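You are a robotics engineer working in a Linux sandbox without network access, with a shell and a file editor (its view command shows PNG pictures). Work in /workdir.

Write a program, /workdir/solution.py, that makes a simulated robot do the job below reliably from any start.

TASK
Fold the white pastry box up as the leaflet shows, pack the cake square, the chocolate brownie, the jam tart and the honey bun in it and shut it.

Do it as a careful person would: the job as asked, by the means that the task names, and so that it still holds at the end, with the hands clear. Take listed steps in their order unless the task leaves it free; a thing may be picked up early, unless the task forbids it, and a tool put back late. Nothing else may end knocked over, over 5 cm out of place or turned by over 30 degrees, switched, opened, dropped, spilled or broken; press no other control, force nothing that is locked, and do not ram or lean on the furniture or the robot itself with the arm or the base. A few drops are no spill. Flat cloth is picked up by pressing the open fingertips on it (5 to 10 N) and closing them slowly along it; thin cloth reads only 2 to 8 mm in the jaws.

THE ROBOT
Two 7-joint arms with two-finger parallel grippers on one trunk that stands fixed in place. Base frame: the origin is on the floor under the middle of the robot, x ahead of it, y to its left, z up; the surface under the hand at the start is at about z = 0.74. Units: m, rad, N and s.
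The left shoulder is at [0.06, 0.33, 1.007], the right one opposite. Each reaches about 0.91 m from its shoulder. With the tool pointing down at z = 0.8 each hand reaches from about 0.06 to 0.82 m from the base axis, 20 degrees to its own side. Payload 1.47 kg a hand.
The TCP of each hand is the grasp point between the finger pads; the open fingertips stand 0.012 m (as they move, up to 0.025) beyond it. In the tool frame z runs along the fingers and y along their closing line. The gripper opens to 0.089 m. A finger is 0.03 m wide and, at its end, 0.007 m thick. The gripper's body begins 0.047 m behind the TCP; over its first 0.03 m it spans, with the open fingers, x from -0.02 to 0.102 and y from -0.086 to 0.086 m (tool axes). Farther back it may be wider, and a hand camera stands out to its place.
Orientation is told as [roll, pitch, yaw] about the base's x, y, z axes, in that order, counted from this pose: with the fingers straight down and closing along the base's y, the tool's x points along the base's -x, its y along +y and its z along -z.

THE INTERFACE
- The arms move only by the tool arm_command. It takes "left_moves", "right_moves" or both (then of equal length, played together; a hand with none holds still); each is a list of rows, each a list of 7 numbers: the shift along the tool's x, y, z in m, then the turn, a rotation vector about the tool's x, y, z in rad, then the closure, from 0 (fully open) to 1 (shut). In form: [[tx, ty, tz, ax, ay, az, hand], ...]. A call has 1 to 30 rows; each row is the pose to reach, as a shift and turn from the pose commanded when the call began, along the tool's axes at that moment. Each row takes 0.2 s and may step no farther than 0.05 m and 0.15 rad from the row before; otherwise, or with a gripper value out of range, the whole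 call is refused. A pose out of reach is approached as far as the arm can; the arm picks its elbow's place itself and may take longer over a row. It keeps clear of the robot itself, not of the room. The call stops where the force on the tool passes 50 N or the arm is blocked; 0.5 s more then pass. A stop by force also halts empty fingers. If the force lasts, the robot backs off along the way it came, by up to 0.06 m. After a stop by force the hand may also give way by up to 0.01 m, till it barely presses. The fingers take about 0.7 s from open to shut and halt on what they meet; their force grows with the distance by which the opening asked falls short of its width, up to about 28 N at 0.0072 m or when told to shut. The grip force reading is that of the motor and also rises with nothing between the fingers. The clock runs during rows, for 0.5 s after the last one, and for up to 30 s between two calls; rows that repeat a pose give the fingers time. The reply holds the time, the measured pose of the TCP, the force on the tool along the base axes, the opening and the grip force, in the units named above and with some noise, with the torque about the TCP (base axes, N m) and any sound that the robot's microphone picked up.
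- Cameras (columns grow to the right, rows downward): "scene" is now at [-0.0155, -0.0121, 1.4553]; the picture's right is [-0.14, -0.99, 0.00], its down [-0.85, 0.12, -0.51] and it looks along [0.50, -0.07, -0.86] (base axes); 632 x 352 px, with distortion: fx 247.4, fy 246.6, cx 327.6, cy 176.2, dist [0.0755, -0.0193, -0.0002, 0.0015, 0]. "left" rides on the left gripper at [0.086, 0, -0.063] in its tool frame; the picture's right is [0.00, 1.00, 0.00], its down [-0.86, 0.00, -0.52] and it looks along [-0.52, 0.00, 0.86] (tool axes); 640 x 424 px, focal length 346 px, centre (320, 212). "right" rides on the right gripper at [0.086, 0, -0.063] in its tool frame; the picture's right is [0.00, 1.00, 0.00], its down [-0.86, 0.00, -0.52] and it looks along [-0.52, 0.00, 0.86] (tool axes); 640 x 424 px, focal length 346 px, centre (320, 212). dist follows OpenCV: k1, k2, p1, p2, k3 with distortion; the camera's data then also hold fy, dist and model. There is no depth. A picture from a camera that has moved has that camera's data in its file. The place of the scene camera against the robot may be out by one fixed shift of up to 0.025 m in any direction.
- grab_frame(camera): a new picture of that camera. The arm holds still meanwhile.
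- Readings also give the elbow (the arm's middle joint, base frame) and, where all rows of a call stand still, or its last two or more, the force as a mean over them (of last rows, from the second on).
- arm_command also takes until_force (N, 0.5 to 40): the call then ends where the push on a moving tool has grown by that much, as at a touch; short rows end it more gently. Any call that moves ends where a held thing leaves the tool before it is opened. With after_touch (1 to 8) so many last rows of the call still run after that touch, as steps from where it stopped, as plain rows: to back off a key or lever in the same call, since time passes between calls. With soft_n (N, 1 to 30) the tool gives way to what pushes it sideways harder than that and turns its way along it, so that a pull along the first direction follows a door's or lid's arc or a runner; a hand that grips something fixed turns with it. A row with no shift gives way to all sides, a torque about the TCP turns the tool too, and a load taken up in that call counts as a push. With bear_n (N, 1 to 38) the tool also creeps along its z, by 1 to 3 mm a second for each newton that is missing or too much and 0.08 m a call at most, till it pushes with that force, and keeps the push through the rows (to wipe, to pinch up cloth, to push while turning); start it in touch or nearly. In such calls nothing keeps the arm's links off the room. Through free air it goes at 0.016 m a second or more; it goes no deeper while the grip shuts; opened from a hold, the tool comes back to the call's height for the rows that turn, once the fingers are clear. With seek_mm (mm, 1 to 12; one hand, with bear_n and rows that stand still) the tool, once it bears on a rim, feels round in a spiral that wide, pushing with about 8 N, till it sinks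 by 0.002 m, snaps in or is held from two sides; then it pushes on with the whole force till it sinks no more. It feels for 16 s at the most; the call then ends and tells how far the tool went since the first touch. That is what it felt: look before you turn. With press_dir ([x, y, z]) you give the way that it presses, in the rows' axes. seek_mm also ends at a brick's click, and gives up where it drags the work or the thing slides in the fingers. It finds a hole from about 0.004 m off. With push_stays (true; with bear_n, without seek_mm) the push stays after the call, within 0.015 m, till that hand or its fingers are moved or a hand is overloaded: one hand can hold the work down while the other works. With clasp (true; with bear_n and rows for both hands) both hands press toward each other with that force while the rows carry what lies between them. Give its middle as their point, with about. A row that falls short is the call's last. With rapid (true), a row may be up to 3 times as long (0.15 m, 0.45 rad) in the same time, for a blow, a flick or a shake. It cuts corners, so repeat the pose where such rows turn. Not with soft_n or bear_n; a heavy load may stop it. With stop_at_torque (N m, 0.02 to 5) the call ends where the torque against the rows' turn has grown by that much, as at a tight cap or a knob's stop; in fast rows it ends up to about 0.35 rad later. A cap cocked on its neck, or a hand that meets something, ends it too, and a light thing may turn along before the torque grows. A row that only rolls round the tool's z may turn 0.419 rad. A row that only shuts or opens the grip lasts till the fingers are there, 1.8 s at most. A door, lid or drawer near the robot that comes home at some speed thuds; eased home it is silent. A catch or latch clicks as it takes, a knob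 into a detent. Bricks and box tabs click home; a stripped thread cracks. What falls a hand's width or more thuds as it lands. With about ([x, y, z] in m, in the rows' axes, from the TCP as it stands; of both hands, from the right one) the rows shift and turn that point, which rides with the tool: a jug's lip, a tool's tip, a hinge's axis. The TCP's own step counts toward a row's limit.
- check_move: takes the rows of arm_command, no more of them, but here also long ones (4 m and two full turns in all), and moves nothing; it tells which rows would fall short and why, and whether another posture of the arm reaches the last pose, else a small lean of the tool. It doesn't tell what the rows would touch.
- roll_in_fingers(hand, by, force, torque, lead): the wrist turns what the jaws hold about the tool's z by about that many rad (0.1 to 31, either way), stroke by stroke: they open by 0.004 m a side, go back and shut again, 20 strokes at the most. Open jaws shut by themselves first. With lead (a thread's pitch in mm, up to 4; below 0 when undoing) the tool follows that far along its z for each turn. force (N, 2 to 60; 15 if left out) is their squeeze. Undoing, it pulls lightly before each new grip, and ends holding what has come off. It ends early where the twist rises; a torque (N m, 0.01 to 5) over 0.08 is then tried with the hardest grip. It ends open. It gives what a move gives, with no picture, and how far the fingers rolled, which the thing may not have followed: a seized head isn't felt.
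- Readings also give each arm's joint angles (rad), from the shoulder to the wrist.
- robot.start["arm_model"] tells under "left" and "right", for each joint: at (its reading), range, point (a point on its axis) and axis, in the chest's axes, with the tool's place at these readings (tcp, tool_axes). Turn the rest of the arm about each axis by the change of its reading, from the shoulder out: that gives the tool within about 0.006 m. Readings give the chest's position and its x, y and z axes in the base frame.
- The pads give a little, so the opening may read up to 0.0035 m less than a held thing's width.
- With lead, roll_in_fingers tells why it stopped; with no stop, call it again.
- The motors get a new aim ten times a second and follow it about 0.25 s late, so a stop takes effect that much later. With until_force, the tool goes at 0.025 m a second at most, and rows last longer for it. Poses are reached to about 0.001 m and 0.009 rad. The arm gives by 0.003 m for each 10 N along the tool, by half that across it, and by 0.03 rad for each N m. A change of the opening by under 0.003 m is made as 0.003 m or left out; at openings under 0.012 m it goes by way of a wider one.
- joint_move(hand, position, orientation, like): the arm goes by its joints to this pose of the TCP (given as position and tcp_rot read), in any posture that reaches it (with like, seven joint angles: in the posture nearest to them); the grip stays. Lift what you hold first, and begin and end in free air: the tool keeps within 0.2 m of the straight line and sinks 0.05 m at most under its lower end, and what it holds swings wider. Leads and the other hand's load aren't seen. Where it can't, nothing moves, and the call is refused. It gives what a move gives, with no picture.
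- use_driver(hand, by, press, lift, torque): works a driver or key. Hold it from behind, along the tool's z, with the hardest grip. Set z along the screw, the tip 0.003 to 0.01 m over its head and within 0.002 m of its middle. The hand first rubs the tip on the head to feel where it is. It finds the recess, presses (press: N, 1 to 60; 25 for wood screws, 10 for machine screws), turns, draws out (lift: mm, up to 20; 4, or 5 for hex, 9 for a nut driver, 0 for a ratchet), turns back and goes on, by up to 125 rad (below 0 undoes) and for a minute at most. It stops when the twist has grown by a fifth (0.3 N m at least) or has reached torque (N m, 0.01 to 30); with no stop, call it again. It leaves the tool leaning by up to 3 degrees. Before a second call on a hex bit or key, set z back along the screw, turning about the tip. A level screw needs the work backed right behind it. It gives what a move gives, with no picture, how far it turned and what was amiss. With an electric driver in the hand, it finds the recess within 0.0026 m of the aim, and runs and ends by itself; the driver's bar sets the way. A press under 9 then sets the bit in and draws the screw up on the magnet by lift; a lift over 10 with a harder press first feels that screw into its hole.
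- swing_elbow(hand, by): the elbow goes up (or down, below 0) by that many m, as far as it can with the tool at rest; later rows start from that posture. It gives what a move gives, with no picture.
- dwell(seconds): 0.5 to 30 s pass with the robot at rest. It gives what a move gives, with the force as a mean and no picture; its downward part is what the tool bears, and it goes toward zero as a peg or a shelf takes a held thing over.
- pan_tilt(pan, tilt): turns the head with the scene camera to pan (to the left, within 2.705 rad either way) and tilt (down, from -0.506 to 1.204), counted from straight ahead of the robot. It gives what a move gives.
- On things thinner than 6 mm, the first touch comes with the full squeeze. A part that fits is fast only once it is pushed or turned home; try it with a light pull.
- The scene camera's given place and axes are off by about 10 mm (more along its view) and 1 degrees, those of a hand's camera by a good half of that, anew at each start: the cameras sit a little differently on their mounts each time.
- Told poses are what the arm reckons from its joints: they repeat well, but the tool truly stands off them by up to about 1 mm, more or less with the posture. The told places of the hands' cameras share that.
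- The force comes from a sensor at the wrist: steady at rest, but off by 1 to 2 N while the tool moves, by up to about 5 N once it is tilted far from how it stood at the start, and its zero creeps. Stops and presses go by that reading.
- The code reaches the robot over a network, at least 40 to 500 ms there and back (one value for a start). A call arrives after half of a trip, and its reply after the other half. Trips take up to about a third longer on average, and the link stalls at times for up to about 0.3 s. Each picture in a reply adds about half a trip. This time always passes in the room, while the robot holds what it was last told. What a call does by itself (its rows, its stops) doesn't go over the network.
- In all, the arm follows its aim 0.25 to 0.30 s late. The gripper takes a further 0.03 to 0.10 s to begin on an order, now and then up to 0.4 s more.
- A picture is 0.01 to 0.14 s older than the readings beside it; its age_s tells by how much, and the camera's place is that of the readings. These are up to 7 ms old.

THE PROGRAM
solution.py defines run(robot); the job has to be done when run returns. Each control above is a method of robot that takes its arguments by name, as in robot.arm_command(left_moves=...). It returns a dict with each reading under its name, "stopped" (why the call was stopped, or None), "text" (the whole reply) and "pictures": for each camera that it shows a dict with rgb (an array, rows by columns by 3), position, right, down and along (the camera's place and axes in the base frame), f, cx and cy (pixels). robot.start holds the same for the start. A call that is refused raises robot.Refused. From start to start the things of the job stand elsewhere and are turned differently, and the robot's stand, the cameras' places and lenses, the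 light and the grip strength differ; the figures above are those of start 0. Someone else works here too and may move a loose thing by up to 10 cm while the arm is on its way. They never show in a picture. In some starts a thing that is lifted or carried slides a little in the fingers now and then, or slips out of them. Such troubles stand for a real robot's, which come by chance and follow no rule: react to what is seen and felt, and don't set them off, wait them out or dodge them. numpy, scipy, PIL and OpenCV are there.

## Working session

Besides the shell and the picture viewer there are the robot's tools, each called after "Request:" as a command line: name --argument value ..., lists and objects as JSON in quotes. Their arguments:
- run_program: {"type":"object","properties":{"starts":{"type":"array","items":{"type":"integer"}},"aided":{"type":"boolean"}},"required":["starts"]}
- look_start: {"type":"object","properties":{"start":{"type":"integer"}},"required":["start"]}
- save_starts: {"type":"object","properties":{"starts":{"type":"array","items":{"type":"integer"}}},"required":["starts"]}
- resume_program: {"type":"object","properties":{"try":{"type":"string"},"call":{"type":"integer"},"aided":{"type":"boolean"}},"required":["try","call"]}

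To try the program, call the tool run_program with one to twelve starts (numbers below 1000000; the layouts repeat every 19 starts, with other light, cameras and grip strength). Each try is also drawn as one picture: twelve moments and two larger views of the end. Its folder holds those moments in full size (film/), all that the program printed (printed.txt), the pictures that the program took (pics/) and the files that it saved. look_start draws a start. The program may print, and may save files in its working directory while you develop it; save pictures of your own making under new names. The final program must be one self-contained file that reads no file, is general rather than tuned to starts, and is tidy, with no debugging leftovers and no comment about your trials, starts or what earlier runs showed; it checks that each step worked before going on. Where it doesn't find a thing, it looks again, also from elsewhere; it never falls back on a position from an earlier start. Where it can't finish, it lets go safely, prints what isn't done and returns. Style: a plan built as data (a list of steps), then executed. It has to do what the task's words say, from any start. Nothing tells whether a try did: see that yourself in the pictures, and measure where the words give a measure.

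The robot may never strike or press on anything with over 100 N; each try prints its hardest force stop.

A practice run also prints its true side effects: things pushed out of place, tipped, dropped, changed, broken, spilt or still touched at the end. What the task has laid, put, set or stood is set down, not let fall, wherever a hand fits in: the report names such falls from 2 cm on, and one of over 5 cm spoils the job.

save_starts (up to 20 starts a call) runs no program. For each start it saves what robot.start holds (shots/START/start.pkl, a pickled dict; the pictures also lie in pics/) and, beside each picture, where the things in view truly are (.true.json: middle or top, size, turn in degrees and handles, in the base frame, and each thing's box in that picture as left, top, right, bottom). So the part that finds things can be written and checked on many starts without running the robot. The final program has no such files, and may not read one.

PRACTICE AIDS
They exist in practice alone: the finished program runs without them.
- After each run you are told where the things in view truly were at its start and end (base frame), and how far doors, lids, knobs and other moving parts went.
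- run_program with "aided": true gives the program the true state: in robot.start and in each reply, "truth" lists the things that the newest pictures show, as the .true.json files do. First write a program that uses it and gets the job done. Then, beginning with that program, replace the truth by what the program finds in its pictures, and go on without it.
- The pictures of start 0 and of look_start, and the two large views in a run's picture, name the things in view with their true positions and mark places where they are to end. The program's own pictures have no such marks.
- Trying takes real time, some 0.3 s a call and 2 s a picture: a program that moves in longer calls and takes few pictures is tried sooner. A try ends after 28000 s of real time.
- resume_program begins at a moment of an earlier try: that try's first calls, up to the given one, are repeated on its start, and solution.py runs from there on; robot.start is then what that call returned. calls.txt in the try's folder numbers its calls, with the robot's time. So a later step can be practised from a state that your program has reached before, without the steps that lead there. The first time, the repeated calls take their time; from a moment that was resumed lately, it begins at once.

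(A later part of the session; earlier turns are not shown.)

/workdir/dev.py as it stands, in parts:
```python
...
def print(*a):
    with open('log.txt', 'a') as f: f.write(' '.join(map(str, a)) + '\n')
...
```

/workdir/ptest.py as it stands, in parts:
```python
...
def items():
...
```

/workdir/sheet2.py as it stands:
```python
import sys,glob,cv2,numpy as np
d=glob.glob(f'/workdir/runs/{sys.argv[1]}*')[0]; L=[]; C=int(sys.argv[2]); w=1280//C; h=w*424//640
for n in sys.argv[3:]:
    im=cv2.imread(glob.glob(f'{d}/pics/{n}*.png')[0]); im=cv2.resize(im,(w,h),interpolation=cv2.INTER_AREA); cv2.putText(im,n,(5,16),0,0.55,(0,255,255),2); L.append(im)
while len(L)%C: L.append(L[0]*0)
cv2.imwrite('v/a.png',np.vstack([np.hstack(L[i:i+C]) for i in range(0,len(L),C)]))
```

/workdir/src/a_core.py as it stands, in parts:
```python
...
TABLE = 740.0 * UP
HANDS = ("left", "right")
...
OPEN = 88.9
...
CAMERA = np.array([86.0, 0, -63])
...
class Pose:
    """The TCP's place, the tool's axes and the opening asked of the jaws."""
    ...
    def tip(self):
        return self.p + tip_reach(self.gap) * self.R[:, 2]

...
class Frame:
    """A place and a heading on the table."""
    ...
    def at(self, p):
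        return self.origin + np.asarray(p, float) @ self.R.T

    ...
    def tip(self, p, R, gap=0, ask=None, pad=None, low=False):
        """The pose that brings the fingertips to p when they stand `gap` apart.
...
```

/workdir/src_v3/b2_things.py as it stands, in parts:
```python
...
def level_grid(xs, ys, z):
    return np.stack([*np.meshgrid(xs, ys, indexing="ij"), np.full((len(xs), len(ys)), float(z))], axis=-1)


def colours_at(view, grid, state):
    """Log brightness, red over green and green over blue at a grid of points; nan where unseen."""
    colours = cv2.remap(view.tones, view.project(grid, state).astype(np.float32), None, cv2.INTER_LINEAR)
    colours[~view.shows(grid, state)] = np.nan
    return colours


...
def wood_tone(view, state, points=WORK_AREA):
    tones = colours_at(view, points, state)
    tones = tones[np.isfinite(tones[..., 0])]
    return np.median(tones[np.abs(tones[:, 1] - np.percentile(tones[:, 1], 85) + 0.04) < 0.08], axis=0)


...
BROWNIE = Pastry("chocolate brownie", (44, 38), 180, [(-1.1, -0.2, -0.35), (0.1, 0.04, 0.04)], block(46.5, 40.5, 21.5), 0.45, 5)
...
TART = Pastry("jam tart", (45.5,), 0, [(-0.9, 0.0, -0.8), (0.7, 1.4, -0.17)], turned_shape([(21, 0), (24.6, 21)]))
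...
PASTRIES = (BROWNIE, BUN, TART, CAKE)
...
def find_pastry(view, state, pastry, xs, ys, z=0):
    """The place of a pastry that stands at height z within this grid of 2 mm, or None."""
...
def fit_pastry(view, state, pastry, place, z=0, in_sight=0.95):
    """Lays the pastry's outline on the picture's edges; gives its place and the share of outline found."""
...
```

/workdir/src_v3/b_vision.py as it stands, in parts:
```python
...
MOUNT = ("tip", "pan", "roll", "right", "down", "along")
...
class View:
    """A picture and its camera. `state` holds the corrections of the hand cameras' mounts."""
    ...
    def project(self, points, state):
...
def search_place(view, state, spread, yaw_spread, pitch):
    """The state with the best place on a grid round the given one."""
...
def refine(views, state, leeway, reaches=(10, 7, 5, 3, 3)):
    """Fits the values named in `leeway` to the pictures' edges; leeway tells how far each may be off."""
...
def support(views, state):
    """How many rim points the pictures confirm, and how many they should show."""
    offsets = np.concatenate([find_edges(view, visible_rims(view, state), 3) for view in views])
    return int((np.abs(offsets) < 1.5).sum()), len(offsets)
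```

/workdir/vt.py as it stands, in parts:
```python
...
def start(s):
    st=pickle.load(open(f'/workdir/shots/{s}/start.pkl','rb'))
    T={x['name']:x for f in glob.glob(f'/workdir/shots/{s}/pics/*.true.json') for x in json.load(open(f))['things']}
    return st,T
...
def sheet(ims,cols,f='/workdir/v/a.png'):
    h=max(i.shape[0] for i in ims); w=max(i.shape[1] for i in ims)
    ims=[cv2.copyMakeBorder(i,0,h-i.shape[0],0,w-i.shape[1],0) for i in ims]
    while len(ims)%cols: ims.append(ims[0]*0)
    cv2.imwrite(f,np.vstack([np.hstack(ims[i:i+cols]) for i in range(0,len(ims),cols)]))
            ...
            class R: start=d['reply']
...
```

View /workdir/v/a.png

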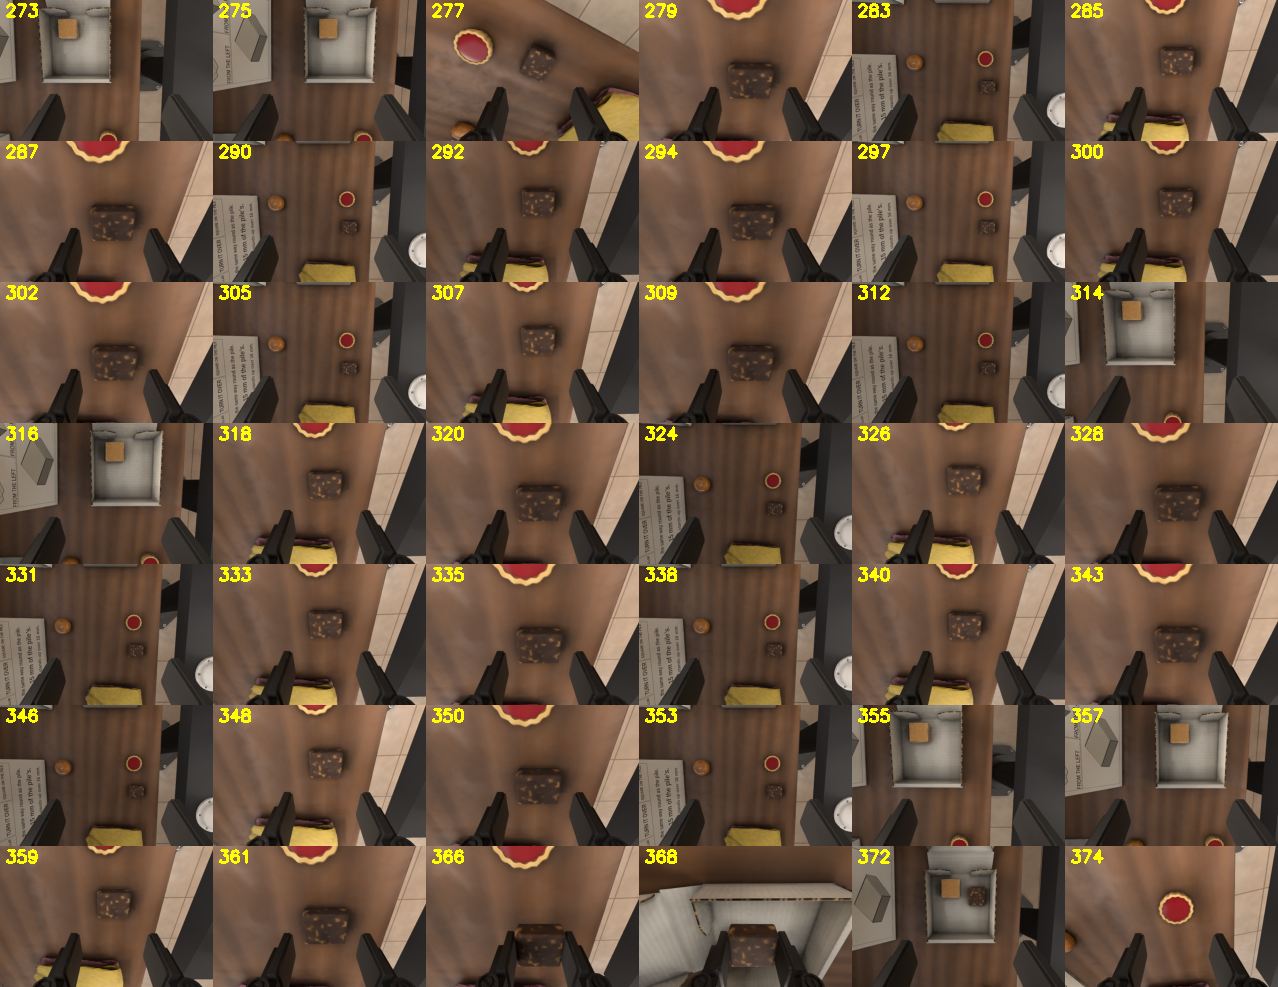

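```bash
cd /workdir && python sheet2.py 094_start155 2 262 264 270 277 279 361; sed -n 215,245p runs/094_start155/calls.txt | tr '\n' ';'; cat src/b_vision.py | sed -n 1,140p
```

```text
215 492.3 s grab_frame;216 495.5 s arm_command;217 497.6 s arm_command;218 499.2 s arm_command;219 499.4 s grab_frame;220 503.1 s arm_command;221 503.2 s grab_frame;222 505.0 s arm_command;223 505.2 s grab_frame;224 509.9 s arm_command;225 511.3 s arm_command;226 512.5 s arm_command;227 513.4 s arm_command;228 513.6 s grab_frame;229 516.9 s arm_command;230 519.7 s arm_command;231 519.9 s grab_frame;232 522.1 s arm_command;233 522.3 s grab_frame;234 525.9 s arm_command;235 526.1 s grab_frame;236 529.5 s arm_command;237 529.7 s grab_frame;238 532.9 s arm_command;239 535.4 s arm_command;240 535.6 s grab_frame;241 538.9 s arm_command;242 539.1 s grab_frame;243 541.3 s arm_command;244 541.5 s grab_frame;245 544.8 s arm_command;
# ----------------------------------------------------------------------- the blank's panels

CARD = 3.0
Panel = namedtuple("Panel", "name parent pivot axis outline")


def blank_panels():
    """The flat blank. Each panel turns about `axis` through `pivot`; above 0 it folds inward."""
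    def both(half):
        return half + [(-x, y) for x, y in half[::-1]]

    def band(name, parent, half):
        y = half[0][1]
        return Panel(name, parent, (0, y), np.sign(y) * X, both(half))

    panels = [Panel("base", None, (0, 0), X, both([(81.5, -86.5), (81.5, 86.6)])),
              band("front wall", "base", [(83, 86.6), (83, 135.8)]),
              band("wall top", "front wall", [(79.3, 135.8), (79.3, 142.4)]),
              band("inner wall", "wall top", [(79.3, 142.4), (76.3, 188.5)]),
              band("back wall", "base", [(82, -86.5), (82, -135.7)]),
              band("lid", "back wall", [(76.7, -135.7), (76.7, -298.5)]),
              band("flap", "lid", [(73.5, -298.5), (61.5, -340.5)])]
    for end, s in (("far", 1), ("near", -1)):
        def mirrored(points):
            return [(s * x, y) for x, y in points]

        side = end + " side"
        panels += [
            Panel(side, "base", (s * 81.5, 0), -s * Y, mirrored([(81.5, -83.2), (131, -83.2), (131, 83.2), (81.5, 83.2)])),
            Panel(end + " front ear", side, (0, 83.2), X,
                  mirrored([(84.5, 83.2), (129.5, 83.2), (129.5, 123), (119.5, 141.7), (84.5, 141.7)])),
            Panel(end + " back ear", side, (0, -83.2), -X,
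                  mirrored([(84.5, -83.2), (129.5, -83.2), (129.5, -123), (119.5, -141.7), (84.5, -141.7)])),
            Panel(end + " wing", "lid", (s * 76.7, 0), -s * Y,
                  mirrored([(76.7, -142), (87, -146), (99, -156), (111, -173), (118, -188), (118, -278), (76.7, -293.5)]))]
    return panels


PANELS = blank_panels()
NUMBER = {panel.name: i for i, panel in enumerate(PANELS)}


def panel_sides(panel):
    """Yields the two ends and the outward normal of each side of a panel."""
    corners = np.array([(*corner, CARD / 2) for corner in panel.outline])
    for a, b in zip(corners, np.roll(corners, -1, axis=0)):
        normal = unit(np.cross(b - a, UP))
        yield a, b, normal * np.sign(normal @ (a - corners.mean(axis=0)))


def rim_samples(spacing=5.0):
    """Points along all panels' rims: their panel, place, outward normal, and whether the rim is cut."""
    samples = []
    for i, panel in enumerate(PANELS):
        hinges = [other for other in PANELS[1:] if panel.name in (other.name, other.parent)]
        for a, b, normal in panel_sides(panel):
            cut = not any(abs(h.axis @ normal) < 0.01 and abs((a[:2] - h.pivot) @ normal[:2]) < 0.5 for h in hinges)
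            count = int(np.linalg.norm(b - a) / spacing)
            samples += [(i, a + (b - a) * (k + 0.5) / count, normal, cut) for k in range(count)]
    return [np.array(column) for column in zip(*samples)]


RIM_PANEL, RIM_POINT, RIM_OUT, RIM_CUT = rim_samples()
PANEL_BOUNDS = [np.array([(*normal, normal @ a) for a, _, normal in panel_sides(panel)]) for panel in PANELS]


def place_panels(state):
    """The rotations and shifts that take the flat panels to their places in the room."""
    R, t = np.empty((len(PANELS), 3, 3)), np.empty((len(PANELS), 3))
    R[0], t[0] = turn(UP, state["yaw"]), (state["x"], state["y"], 0)
    for i, panel in enumerate(PANELS[1:], 1):
        k, fold, pivot = NUMBER[panel.parent], turn(panel.axis, state[panel.name]), np.array([*panel.pivot, CARD / 2])
        R[i], t[i] = R[k] @ fold, t[k] + R[k] @ (pivot - fold @ pivot)
    return R, t


# ---------------------------------------------------------------------------------- pictures

MOUNT = ("tip", "pan", "roll", "right", "down", "along")


def hand_parts(pose):
    """Convex point sets that cover a hand: its two fingers, its body and its wrist."""
    half, tip = pose.gap / 2, tip_reach(pose.gap)
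    finger = [(half, tip), (half + 7, tip), (half + 26, tip - 43), (0.8 * half + 52, -60), (10, -60), (half, tip - 45)]
    parts = [[(x, s * y, z) for x in (-17, 17) for y, z in finger] for s in (-1, 1)]
    parts.append([(x, y, z) for x in (-40, 110) for y in (-55, 55) for z in (-50, -150)])
    parts.append([(x, y, z) for x in (-55, 55) for y in (-55, 55) for z in (-150, -300)])
    return [pose.p + np.array(part) @ pose.R.T for part in parts]


class View:
    """A picture and its camera. `state` holds the corrections of the hand cameras' mounts."""

    def __init__(self, name, picture, hands):
        self.name, self.rgb, self.hands = name, picture["rgb"], hands
        self.told_place = 1000 * np.array(picture["position"]) - TABLE
        self.told_axes = np.array([picture["right"], picture["down"], picture["along"]], float)
        self.focal = np.array([picture["f"], picture.get("fy", picture["f"])])
        self.centre = np.array([picture["cx"], picture["cy"]]) - 0.5
        self.dist = np.array(picture.get("dist", np.zeros(5)), float)
        self.size = np.array(self.rgb.shape[1::-1])
        self.pale = np.log(self.rgb[:, :, 2].astype(np.float32) + 20)
        red, green, blue = np.moveaxis(np.log(self.rgb.astype(np.float32) + 10), 2, 0)
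        self.tones = np.dstack([(red + green + blue) / 3, red - green, green - blue])
        self.slopes, self.free = {}, None

    def camera(self, state):
        fix = np.array([state.get((self.name, part), 0.0) for part in MOUNT])
        return self.told_place + fix[3:] @ self.told_axes, turn(fix[:3], 1) @ self.told_axes

    def project(self, points, state):
        place, R = self.camera(state)
        c = (points - place) @ R.T
        p = c[..., :2] / np.maximum(c[..., 2:], 1)
        if self.dist.any():
            r2 = np.minimum((p * p).sum(axis=-1, keepdims=True), 2.5)
            p = p * (1 + r2 * (self.dist[0] + r2 * self.dist[1]))
        return p * self.focal + self.centre

    def rays(self, pixels, state):
        p = (pixels - self.centre) / self.focal
        if self.dist.any():
            p = cv2.undistortPoints(p.reshape(-1, 1, 2), np.eye(3), self.dist).reshape(p.shape)
        return unit(np.concatenate([p, np.ones_like(p[..., :1])], axis=-1) @ self.camera(state)[1])

    def on_level(self, pixels, z, state):
        place, rays = self.camera(state)[0], self.rays(np.asarray(pixels, float), state)
        return place + rays * ((z - place[2]) / rays[..., 2:])

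    def shows(self, points, state):
        """Which points lie in the picture and are not hidden by a hand."""
        if self.free is None:
            place, R = self.camera(state)
            hidden = np.pad(np.zeros(self.size[::-1] - 2, np.uint8), 1, constant_values=1)
            for part in (part for pose in self.hands for part in hand_parts(pose)):
                if ((part - place) @ R[2]).min() > 20:
                    cv2.fillConvexPoly(hidden, cv2.convexHull(self.project(part, state).astype(np.int32)), 1)
            self.free = cv2.dilate(hidden, np.ones((9, 9))) == 0
```

View /workdir/v/a.png

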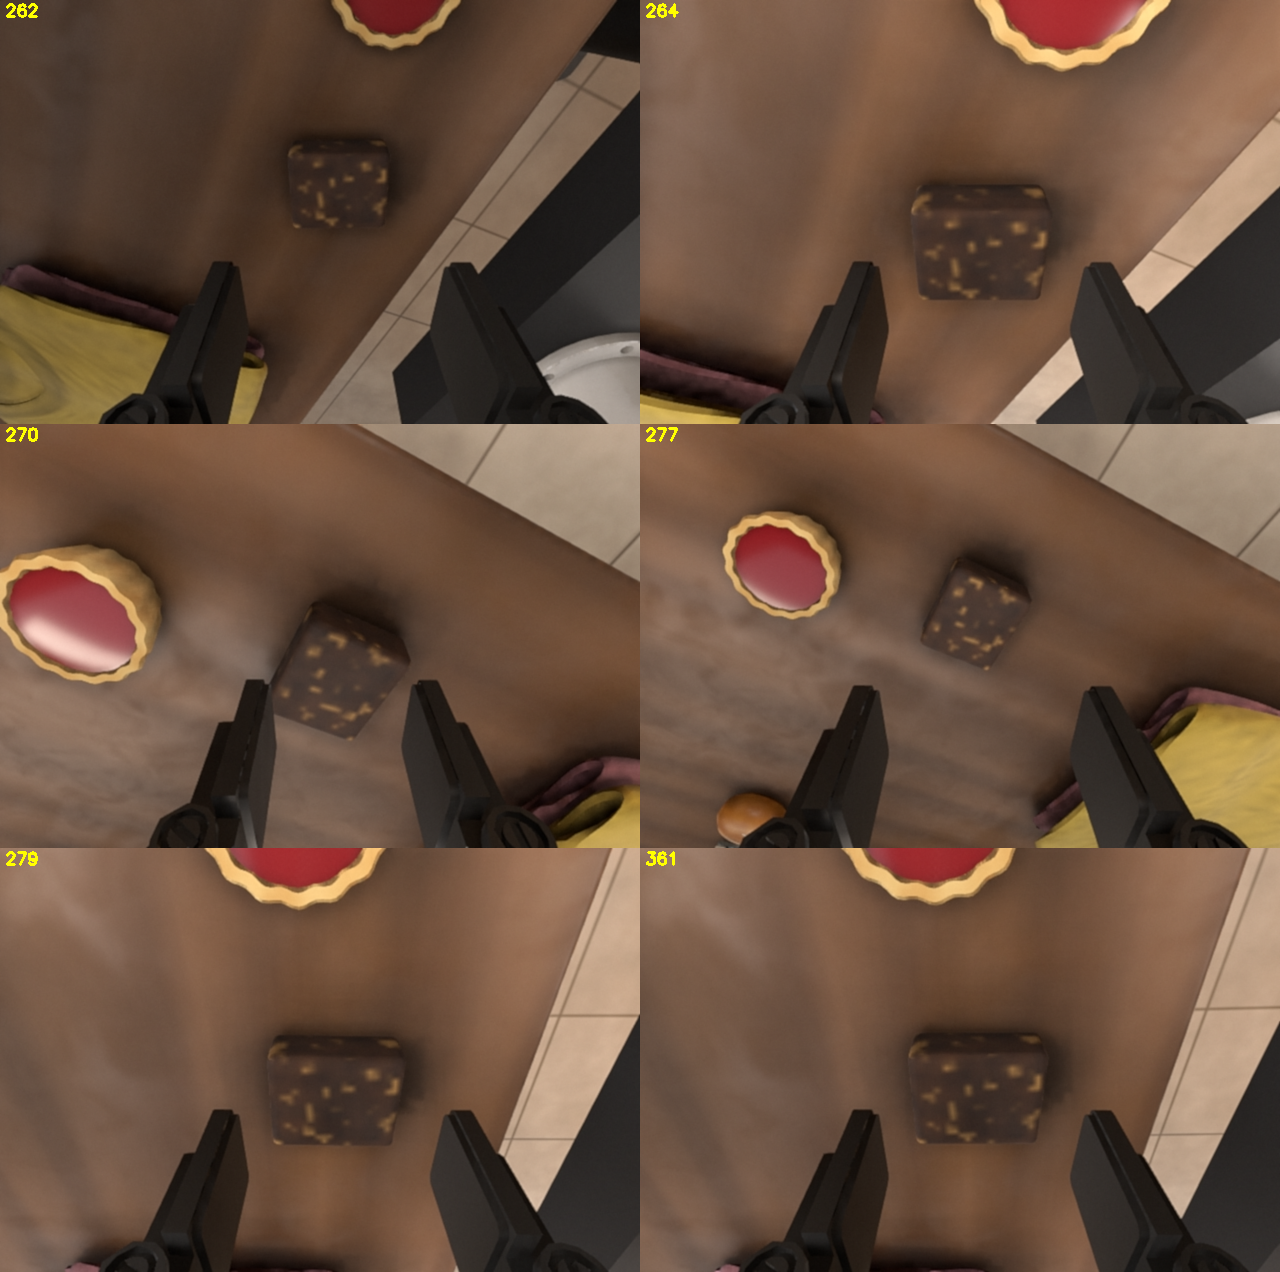

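```bash
cd /workdir && cat runs/094_start155/pics/264_left.json; echo; cat ptest.py; cat pset.py; ls -d runs/* | sed 's/runs\///' | cut -c1-3 | uniq -c | tail -24 | tr '\n' ' '; for d in runs/07[6-9]* runs/08* runs/09*; do ls $d/pics/*.png 2>/dev/null | wc -l; done | tr '\n' ' '; nproc
```

```text
{"position": [0.366, 0.1629, 0.8619], "right": [-0.9148, -0.4039, -0.0022], "down": [-0.346, 0.7806, 0.5206], "along": [-0.2085, 0.477, -0.8538], "f": 346.5, "cx": 320.0, "cy": 212.0, "age_s": 0.027}
# ptest.py [names] : pastry detection on all saved views
from vt import *
from multiprocessing import Pool
def items():
    L=[]
    for o in pickle.load(open('v/pset.pkl','rb')):
        if o['tag'].startswith('held'): continue
        pic=dict(o['pic'],rgb=cv2.imdecode(o['pic']['rgb'],1))
        L.append((f"{o['run']}:{o['n']}:{o['tag']}",pic,[Pose(*h) for h in o['hands']],o['T'],o['st'] or {},o['box']))
    for s in sorted(map(int,os.listdir('shots'))):
        st,T=start(s)
        class R: start=st
        A=Arms(R)
        L.append((f'shot{s}',st['pictures']['left'],[A.pose(h) for h in HANDS],{p.name:(np.array(T[p.name]['centre'])*1000-TABLE,T[p.name]['yaw'],True) for p in PASTRIES if p.name in T},{},None))
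    return L
WANT=[p for p in PASTRIES if len(sys.argv)<2 or any(a in p.name for a in sys.argv[1:])]
def one(it):
    name,pic,H,T,st,box=it; v=View('left',pic,H); out=[]
    for p in WANT:
        if p.name not in T: continue
        c,yaw,fresh=T[p.name]
        if name.endswith('tray'): span=np.arange(-100,101,2); xs,ys,z=box['x']+span,box['y']+span,CARD
        else: xs,ys,z=np.arange(215,720,2),np.arange(-450,480,2),0
        seen=v.shows(Frame(c[0],c[1],yaw).at(p.corners*(1.1,1.1,1)),st).all() and xs[0]<c[0]<xs[-1] and ys[0]<c[1]<ys[-1]
        pl=find_pastry(v,st,p,xs,ys,z)
        e=None if pl is None else np.linalg.norm(pl.origin[:2]-c[:2])
        ey=0 if pl is None or not p.period else (pl.yaw-yaw-90+p.period/2)%p.period-p.period/2
        out.append((name,p.name,seen,e,ey,pl and pl.origin[:2].round(),c[:2].round()))
    return out
if __name__=='__main__':
    with Pool(os.cpu_count()) as P: R=sum(P.map(one,items()),[])
    for p in WANT:
        r=[x for x in R if x[1]==p.name]
        lim=lambda x:16; ok=[x for x in r if x[3] is not None and x[3]<lim(x)]; miss=[x for x in r if x[2] and x[3] is None]; false=[x for x in r if x[3] is not None and x[3]>=lim(x)]
        print(p.name,'ok',len(ok),'miss',len(miss),'false',len(false),'yawbad',[(x[0],round(x[4])) for x in ok if abs(x[4])>6])
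        print('  miss',[x[0] for x in miss]); print('  false',[(x[0],'seen' if x[2] else '',x[5].tolist(),x[6].tolist()) for x in false][:14])
# builds /workdir/v/pset.pkl: all views with pastries in sight
from vt import *
out=[]
for r in sorted(glob.glob('runs/*/views.pkl')):
    run=r.split('/')[1]
    try: D=views_of(run)
    except Exception as e: print(run,e); continue
    st=None
    try:
        with open(f'runs/{run}/jobs.pkl','rb') as f:
            while True:
                try: st=pickle.load(f)[2]['state']
                except EOFError: break
    except FileNotFoundError: pass
    if st is None or not any(isinstance(k,tuple) for k in st): st=None
    for d in D:
        if d['cam']!='left' or not (d['tag'] in('1','15','16','17','18','tray') or d['tag'].startswith(('zon','held','past','hov'))): continue
        T={p.name:(np.array(d['all'][p.name]['centre'])*1000-TABLE,d['all'][p.name]['yaw'],p.name in d['truth']) for p in PASTRIES if p.name in d['all']}
        if T: out.append(dict(run=run,n=d['n'],tag=d['tag'],pic=dict(d['pic'],rgb=cv2.imencode('.png',d['pic']['rgb'])[1]),hands=[(h.p,h.R,h.gap) for h in d['view'].hands],T=T,st=st and {k:v for k,v in st.items() if isinstance(k,tuple)},box=d['true']))
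pickle.dump(out,open('v/pset.pkl','wb'))
from collections import Counter
print(Counter((o['run'],o['st'] is not None) for o in out)); print(Counter(o['tag'] for o in out))
      1 071       8 072       1 073       8 074       1 075      12 076       1 077       1 078       1 079       1 080       1 081      12 082       1 083       1 084      12 085       1 086       1 087       1 088       1 089      12 090       1 091       7 092       3 093      12 094 0 0 0 0 0 0 0 0 0 0 0 0 0 0 0 3 0 68 66 81 68 70 79 66 64 66 66 24 66 1 1 70 67 69 67 67 65 69 84 68 67 67 68 1 41 58 43 73 65 71 79 68 67 70 67 79 69 67 67 1 77 65 15 65 67 71 66 68 68 65 72 40 110 69 71 68 70 67 67 71 68 65 2
```

```bash
cd /workdir && cat vt.py; cat > hv.py <<'E'
from vt import *
import json
CAM_AX=np.array([[0,1,0],[-0.855,0,-0.5185],[-0.5185,0,0.855]])
def load(f,gap=60):
    j=json.load(open(f[:-3]+'json')); j['rgb']=cv2.imread(f)[:,:,::-1].copy()
    A=np.array([j['right'],j['down'],j['along']]); R=A.T@CAM_AX
    p=1000*np.array(j['position'])-TABLE-R@CAMERA
    h=Pose(p,R,gap); return View('left',j,[h]),h
def pic(run,n): return glob.glob(f'runs/{run}*/pics/{n}_*.png')[0]
def hyaw(h): return np.degrees(np.arctan2(-h.R[0,1],h.R[1,1]))
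if __name__=='__main__':
  for n in (262,264,277,279,285,287,361):
    v,h=load(pic('094_start155',n)); span=np.arange(-130,131,2); t=h.tip
    pl=find_pastry(v,{},BROWNIE,t[0]+span,t[1]+span); o,s=fit_pastry(v,{},BROWNIE,Frame(t[0],t[1],0))
    w=wood_tone(v,{}); c=colours_at(v,level_grid(t[0]+np.arange(-12,13,2),t[1]+np.arange(-12,13,2),20),{})
    print(n,t.round(),round(hyaw(h)),pl and (round(pl.x),round(pl.y),pl.yaw),(round(o.x),round(o.y),o.yaw),round(s,2),w.round(2),(np.nanmedian(c,axis=(0,1))-w).round(2))
E
python hv.py
```

```text
# offline vision helpers
import sys,json,glob,pickle,time,os
exec(open('/workdir/src/a_core.py').read()); exec(open('/workdir/src/b_vision.py').read()); exec(open('/workdir/src/b2_things.py').read())
np.set_printoptions(precision=1,suppress=True,linewidth=200)
FLAT={p.name:0.0 for p in PANELS[1:]}
def start(s):
    st=pickle.load(open(f'/workdir/shots/{s}/start.pkl','rb'))
    T={x['name']:x for f in glob.glob(f'/workdir/shots/{s}/pics/*.true.json') for x in json.load(open(f))['things']}
    return st,T
def true_pose(T):
    b=T['white pastry box']; return dict(x=b['centre'][0]*1000,y=b['centre'][1]*1000,yaw=b['yaw']%360-180)
def draw(view,state,sc=1,gamma=0.8):
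    im=(255*(view.rgb[:,:,::-1]/255.)**gamma).astype(np.uint8); im=cv2.resize(im,None,fx=sc,fy=sc,interpolation=cv2.INTER_CUBIC)
    r=visible_rims(view,state); off=find_edges(view,r,3)
    for p,o in zip(r.pixel,off):
        q=((p+0.5)*sc-0.5)*16
        cv2.circle(im,(int(q[0]),int(q[1])),18,(0,220,0) if abs(o)<1.5 else (0,0,255),-1,cv2.LINE_AA,4)
    return im
def sheet(ims,cols,f='/workdir/v/a.png'):
    h=max(i.shape[0] for i in ims); w=max(i.shape[1] for i in ims)
    ims=[cv2.copyMakeBorder(i,0,h-i.shape[0],0,w-i.shape[1],0) for i in ims]
    while len(ims)%cols: ims.append(ims[0]*0)
    cv2.imwrite(f,np.vstack([np.hstack(ims[i:i+cols]) for i in range(0,len(ims),cols)]))
exec(open('/workdir/src/dev.py').read())
def views_of(run):
    out=[]
    with open(glob.glob(f'/workdir/runs/{run}')[0]+'/views.pkl','rb') as f:
        while True:
            try: d=pickle.load(f)
            except EOFError: break
            d['pic']['rgb']=cv2.imdecode(d['pic']['rgb'],1)
            class R: start=d['reply']
            
            if 'left_tcp_rot' in d['reply']: A=Arms(R); H=[A.pose(h) for h in HANDS]
            else:
                p=d['pic']; z=unit(0.855*p['along']-0.5185*p['down']); Rt=np.column_stack([np.cross(p['right'],z),p['right'],z]); H=[Pose(1000*p['position']-TABLE-Rt@[86,0,-63],Rt,88 if d['tag'][:3] in('cal','zon') else 76)]
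            d['view']=View(d['cam'],d['pic'],H); d['true']=true_state(d['all']); d['fresh']=true_state(d['truth']); out.append(d)
    return out

def calib(D):
    V=[d['view'] for d in D if d['tag'].startswith('cal')]; t=D[0]['true']
    st=dict(FLAT,**{k:t[k] for k in('x','y','yaw')})
    lee=dict(x=10,y=10,yaw=3); lee.update({(h,k):(0.7 if i<3 else 5) for h in HANDS for i,k in enumerate(MOUNT)})
    return V,refine(V,st,lee,(16,12,8,5,3,3,2))
262 [333. 241.  90.] 113 (327, 235, 114) (326, 235, 114) 0.65 [4.2 0.3 0.2] [-0.2 -0.  -0.1]
264 [331. 242.  38.] 114 (327, 235, 115) (327, 235, 115) 0.68 [4.6 0.3 0.2] [-0.4 -0.  -0.1]
277 [330. 243.  90.] 25 (325, 249, 91) (325, 249, 91) 0.56 [4.5 0.2 0.2] [-0.2 -0.  -0.1]
279 [335. 243.  37.] 90 (330, 237, 89) (330, 237, 89) 0.51 [4.5 0.3 0.2] [-0.4 -0.  -0.1]
285 [338. 243.  90.] 88 (329, 239, 89) (329, 239, 89) 0.63 [4.6 0.3 0.2] [-0.2  0.  -0. ]
287 [336. 242.  37.] 89 (330, 238, 90) (329, 238, 90) 0.51 [4.5 0.3 0.2] [-0.4 -0.  -0.1]
361 [336. 245.  37.] 89 (330, 238, 88) (330, 238, 88) 0.56 [4.5 0.3 0.2] [-0.4 -0.  -0.1]
```

```bash
cd /workdir; cat > hset.py <<'E'
from hv import *
from multiprocessing import Pool
def one(d):
    fs=sorted(glob.glob(d+'/pics/*.png')); fs=[f for f in fs if not f.split('/')[-1].startswith('000')]
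    if len(fs)<50: return None
    sc=[f for f in fs if 'scene' in f][-1]; i=fs.index(sc); six=fs[i+1:i+7]
    j=json.load(open(sc[:-3]+'json')); j['rgb']=cv2.imread(sc)[:,:,::-1].copy(); v=View('scene',j,[])
    st=search_place(v,dict(FLAT,x=420.,y=-150.,yaw=0.),(190,260),45,10); st=refine([v],st,{"x":20,"y":20,"yaw":5,("scene","along"):25},(4,3,2))
    V=[]
    for k in (0,2,4):
        a=[load(f,OPEN) for f in six[k:k+2]]
        for (w,h),name in zip(a,HANDS): w.name=name; w.hands=[x[1] for x in a]; V.append(w)
    lee={(h,p):0.7 if i<3 else 6 for h in HANDS for i,p in enumerate(MOUNT)}
    st=search_place(V[-2],st,(126,126),18,9); st=refine(V,st,{"x":10,"y":10,"yaw":3,**lee},(18,14,10,7,5,3,3,2))
    ok=min(f/max(e,50) for f,e in (support([w],st) for w in V))
    H=[]
    for f in fs:
        if 'left' in f:
            w,h=load(f)
            if h.R[2,2]<-0.999 and (abs(h.tip[2]-37.7)<1.5 or abs(h.tip[2]-90)<1.5): H.append((f,round(h.tip[2])))
    return d,ok,{k:v for k,v in st.items() if isinstance(k,tuple)},H
if __name__=='__main__':
    with Pool(2) as P: R=[r for r in P.map(one,sorted(glob.glob('runs/085*')+glob.glob('runs/09[0234]*'))) if r]
    pickle.dump(R,open('v/hset.pkl','wb'))
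    print([(r[0][-3:],round(r[1],2),len(r[3])) for r in R])
E
time python hset.py
cat > htest.py <<'E'
from hv import *
from multiprocessing import Pool
def one(r):
    d,ok,st,H=r; out=[]
    if ok<0.55: return out
    for f,z in H:
        v,h=load(f); t=h.tip; span=np.arange(-130,131,2); row=[]
        for p in PASTRIES:
            q=p._replace(sharpness=0) if p is BROWNIE or p is TART else p
            pl=find_pastry(v,st,q,t[0]+span,t[1]+span)
            if pl and np.hypot(pl.x-t[0],pl.y-t[1])<12:
                s=fit_pastry(v,st,p,pl)[1]; row.append((p.name,s,pl.x-t[0],pl.y-t[1],(pl.yaw-hyaw(h)+45)%180-45 if p.period else 0))
        out.append((d[-3:],f[-12:-9],z,row))
    return out
if __name__=='__main__':
    with Pool(2) as P: R=sum(P.map(one,pickle.load(open('v/hset.pkl','rb'))),[])
    pickle.dump(R,open('v/htest.pkl','wb'))
    print('none',[r[:3] for r in R if not r[3]]); print('many',[(r[:3],[(x[0],round(x[1],2)) for x in r[3]]) for r in R if len(r[3])>1])
    for p in PASTRIES:
        for low in (0,1):
            S=sorted((round(x[1],2),r[0]) for r in R for x in r[3] if x[0]==p.name and (r[2]<60)==low)
            E=np.array([x[2:4] for r in R for x in r[3] if x[0]==p.name and (r[2]<60)==low])
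            print(p.name,38 if low else 90,len(S),'median',S[len(S)//2][0],'err',np.percentile(np.hypot(*E.T),[50,95,100]),'lowest',' '.join(f'{a}:{b}' for a,b in S[:16]))
E
time python htest.py
```

```text
[('124', 0.86, 9), ('125', 0.83, 8), ('126', 0.91, 8), ('127', 0.89, 7), ('128', 0.85, 8), ('129', 0.91, 7), ('130', 0.89, 8), ('131', 0.63, 10), ('132', 0.91, 8), ('133', 0.81, 8), ('139', 0.91, 5), ('141', 0.74, 8), ('134', 0.86, 6), ('135', 0.91, 8), ('136', 0.9, 5), ('137', 0.9, 7), ('138', 0.91, 6), ('140', 0.91, 7), ('142', 0.88, 8), ('143', 0.84, 7), ('144', 0.77, 11), ('145', 0.9, 8), ('146', 0.89, 5), ('150', 0.91, 8), ('147', 0.88, 11), ('148', 0.91, 1), ('151', 0.82, 1), ('152', 0.85, 8), ('158', 0.87, 7), ('160', 0.85, 8), ('149', 0.91, 9), ('168', 0.89, 7), ('187', 0.91, 8), ('153', 0.88, 10), ('155', 0.85, 27), ('156', 0.91, 8), ('157', 0.89, 6), ('159', 0.91, 7), ('161', 0.88, 6), ('162', 0.88, 8), ('163', 0.91, 8), ('164', 0.9, 6), ('165', 0.9, 7), ('167', 0.91, 8)]
none [('131', '251', 90), ('131', '284', 90), ('131', '304', 90), ('131', '324', 89), ('141', '257', 37), ('138', '262', 38), ('144', '296', 90), ('148', '272', 39), ('149', '273', 89), ('168', '273', 37), ('168', '276', 89), ('153', '272', 38), ('153', '275', 89)]
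many []
chocolate brownie 90 51 median 0.68 err [2.2 5.4 7.1] lowest 0.55:155 0.55:155 0.57:155 0.57:155 0.58:155 0.58:155 0.59:155 0.59:155 0.6:158 0.61:152 0.61:155 0.61:155 0.62:126 0.62:131 0.62:139 0.62:141
chocolate brownie 38 53 median 0.77 err [1.6 3.1 4.5] lowest 0.42:155 0.42:155 0.42:155 0.42:155 0.42:155 0.43:155 0.43:155 0.44:155 0.44:155 0.44:155 0.45:155 0.61:153 0.61:161 0.65:131 0.68:158 0.69:155
honey bun 90 24 median 1.0 err [1.4 3.3 3.8] lowest 0.99:126 0.99:129 0.99:131 0.99:135 0.99:145 0.99:150 0.99:156 0.99:160 0.99:167 0.99:187 1.0:125 1.0:128 1.0:130 1.0:132 1.0:133 1.0:142
honey bun 38 38 median 0.97 err [1.3 2.6 3.4] lowest 0.94:129 0.94:131 0.95:153 0.95:161 0.96:124 0.96:137 0.96:149 0.96:156 0.96:160 0.96:162 0.96:164 0.97:125 0.97:126 0.97:130 0.97:133 0.97:135
jam tart 90 38 median 0.99 err [1.3 2.9 4.5] lowest 0.98:124 0.98:126 0.98:127 0.98:134 0.98:140 0.98:141 0.98:145 0.98:146 0.98:150 0.98:156 0.98:158 0.98:159 0.98:162 0.98:165 0.98:187 0.99:125
jam tart 38 42 median 0.95 err [1.7 2.9 3.5] lowest 0.91:149 0.93:143 0.93:146 0.93:152 0.93:161 0.94:124 0.94:125 0.94:126 0.94:136 0.94:138 0.94:153 0.94:155 0.94:165 0.94:168 0.94:187 0.95:127
cake square 90 42 median 0.97 err [2.  3.8 8.5] lowest 0.93:136 0.93:159 0.94:129 0.94:165 0.95:156 0.95:158 0.95:161 0.96:124 0.96:126 0.96:127 0.96:138 0.96:140 0.96:145 0.96:146 0.97:124 0.97:128
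cake square 38 40 median 0.96 err [1.3 2.6 3. ] lowest 0.82:124 0.91:159 0.92:124 0.92:138 0.92:147 0.92:158 0.93:128 0.93:165 0.94:136 0.94:140 0.94:143 0.94:145 0.94:150 0.94:156 0.94:162 0.95:126
real	1m32.858s
user	2m40.671s
sys	0m11.482s

real	3m45.392s
user	7m0.449s
sys	0m2.001s
```

```bash
cd /workdir && cat > t26.py <<'E'
from hv import *
S={r[0][-3:]:r for r in pickle.load(open('v/hset.pkl','rb'))}
ims=[]
for s,n in (('155','279'),('155','264'),('153','272'),('141','257'),('148','272'),('168','273'),('168','276'),('149','273'),('153','275')):
    d,ok,st,H=S[s]; v,h=load(f'{d}/pics/{n}_left.png'); im=v.rgb[:,:,::-1].copy()
    if s=='155':
        pl,sh=fit_pastry(v,st,BROWNIE,Frame(*h.tip[:2],0)); px=v.project(pl.at(BROWNIE.corners),st)
        im=cv2.resize(im[150:330,200:470],None,fx=2.37,fy=2.37,interpolation=cv2.INTER_CUBIC); im=np.clip(im*1.8,0,255).astype(np.uint8)
        cv2.polylines(im,[cv2.convexHull((((px+0.5)-(200,150))*2.37).astype(np.int32))],True,(0,255,0))
    im=cv2.resize(im,(426,282),interpolation=cv2.INTER_AREA); cv2.putText(im,s+':'+n,(5,20),0,0.6,(0,255,255),2); ims.append(im)
sheet(ims,3)
E
python t26.py
```

```text
(no output)
```

View /workdir/v/a.png

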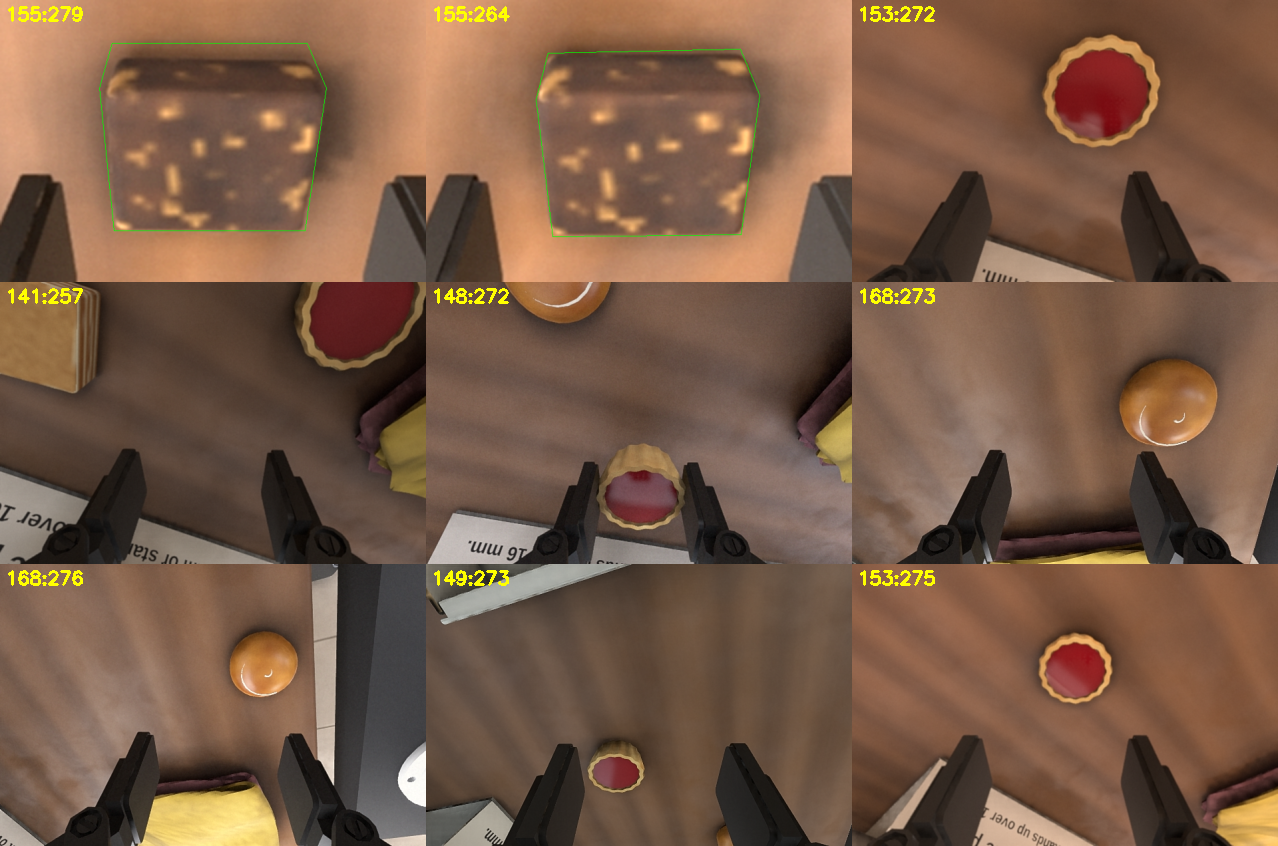

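```bash
cd /workdir; cat > peek.py <<'E'
def run(robot):
    print(" | ".join(l for l in robot.start["text"].split("\n") if not l.startswith(("chest","head","left_elb","right_elb","left_mom","right_mom")))[:1500])
    for c in ("scene","left","right"): robot.grab_frame(camera=c)
E
cp peek.py solution.py; python sheet2.py 094_start154 2 163 164
```

```text
(no output)
```

Request:
resume_program --try "094_start154" --call 150

```text
start 154: the program ran to its end; ended at 346 s after 3 calls; force stops 0; side effects: bake box front is still touched; bake box inner is still touched; bake box right back ear is still touched; bake box left back ear is still touched; picture: runs/095_start154/film.png
truly, at the start (base frame, m): white pastry box middle [0.454, -0.206, 0.741], turned 171.0 degrees; cake square middle [0.641, 0.042, 0.752], turned 146.0 degrees; white pastry box inside top [0.454, -0.208, 0.743], turned 171.0 degrees; chocolate brownie middle [0.492, 0.086, 0.751], turned 179.0 degrees; jam tart middle [0.361, 0.242, 0.75], turned -45.0 degrees; honey bun middle [0.342, 0.079, 0.752], turned 29.0 degrees; white pastry box inner wall middle [0.482, -0.041, 0.741], turned to 0.0 degrees (shut 90.0, open 0.0); white pastry box right side middle [0.35, -0.188, 0.741], turned to 0.0 degrees (shut 90.0, open 0.0); white pastry box front wall middle [0.473, -0.096, 0.741], turned to -0.0 degrees (shut 90.0, open 0.0); white pastry box wall top middle [0.477, -0.069, 0.741], turned to -0.0 degrees (shut 90.0, open 0.0); white pastry box right front ear middle [0.368, -0.077, 0.741], turned to -0.0 degrees (shut 90.0, open 0.0); white pastry box back wall middle [0.436, -0.316, 0.741], turned to -0.0 degrees (shut 90.0, open 0.0); white pastry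 box left side middle [0.559, -0.223, 0.741], turned to 0.0 degrees (shut 90.0, open 0.0); white pastry box right back ear middle [0.332, -0.298, 0.741], turned to 0.0 degrees (shut 90.0, open 0.0); box leaflet middle [0.696, -0.241, 0.873], turned -95.0 degrees; white pastry box left front ear middle [0.577, -0.112, 0.741], turned to -0.0 degrees (shut 90.0, open 0.0)
truly, at the end (base frame, m): white pastry box middle [0.375, -0.185, 0.744], turned -180.0 degrees; cake square middle [0.641, 0.042, 0.752], turned 146.0 degrees; white pastry box inside top [0.375, -0.186, 0.746], turned -180.0 degrees; chocolate brownie middle [0.492, 0.086, 0.751], turned 179.0 degrees; jam tart middle [0.361, 0.242, 0.75], turned -45.0 degrees; honey bun middle [0.342, 0.079, 0.752], turned 29.0 degrees; white pastry box wall top middle [0.375, -0.099, 0.792], turned to 66.5 degrees (shut 90.0, open 0.0); white pastry box inner wall middle [0.375, -0.106, 0.77], turned to 105.9 degrees (shut 90.0, open 0.0); white pastry box front wall middle [0.375, -0.097, 0.766], turned to 89.3 degrees (shut 90.0, open 0.0); white pastry box left front ear middle [0.428, -0.1, 0.767], turned to 89.6 degrees (shut 90.0, open 0.0); white pastry box right back ear middle [0.321, -0.269, 0.772], turned to 86.0 degrees (shut 90.0, open 0.0); white pastry box back wall middle [0.375, -0.296, 0.749], turned to 3.7 degrees (shut 90.0, open 0.0); white pastry box left back ear middle [0.43, -0.269, 0.772], turned to 86.3 degrees (shut 90.0, open 0.0); white pastry box left side middle [0.458, -0.184, 0.769], turned to 88.3 degrees (shut 90.0, open 0.0); white pastry box right side middle [0.293, -0.184, 0.769], turned to 88.4 degrees (shut 90.0, open 0.0); white pastry box lid middle [0.375, -0.401, 0.757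], turned to -1.4 degrees (shut 90.0, open 0.0)
truly, parts that move: white pastry box inner wall turns from 90 (shut) to 0 (open) degrees: 0 at the start, 0 to 111.1 on the way, 105.9 at the end; white pastry box right side turns from 90 (shut) to 0 (open) degrees: 0 at the start, 0 to 136.9 on the way, 88.4 at the end; white pastry box front wall turns from 90 (shut) to 0 (open) degrees: -0 at the start, -0 to 93.1 on the way, 89.3 at the end; white pastry box wall top turns from 90 (shut) to 0 (open) degrees: -0 at the start, -0 to 101.8 on the way, 66.5 at the end; white pastry box right front ear turns from 90 (shut) to 0 (open) degrees: -0 at the start, -3.2 to 172 on the way, 89.6 at the end; white pastry box back wall turns from 90 (shut) to 0 (open) degrees: -0 at the start, -0 to 23.9 on the way, 3.7 at the end; white pastry box left side turns from 90 (shut) to 0 (open) degrees: 0 at the start, 0 to 141.3 on the way, 88.3 at the end; white pastry box right back ear turns from 90 (shut) to 0 (open) degrees: 0 at the start, -4.9 to 172 on the way, 86 at the end
time: 344.4 | left_position: [0.3769, -0.0981, 0.7842] | left_tcp_rot: [0.203, 0.009, -3.14] | left_contact_force: [-0.6, -2.4, 2.8] | left_finger_gap: 0.014 | left_gripper_force: 28.3 | left_joint angles: [0.913, 0.401, 0.002, 2.145, 0.271, 0.443, 0.679] | right_position: [0.374, -0.264, 0.807] | right_tcp_rot: [-0.002, 0.0, 1.573] | right_contact_force: [-1.4, 0.4, 4.8] | right_finger_gap: 0.0888 | right_gripper_force: 0.7 | right_joint angles: [-0.258, -0.202, 0.496, 2.766, 0.18, 0.559, 1.646] | left joints allow a turn about the tool's z of: [4.712, -2.967]
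```

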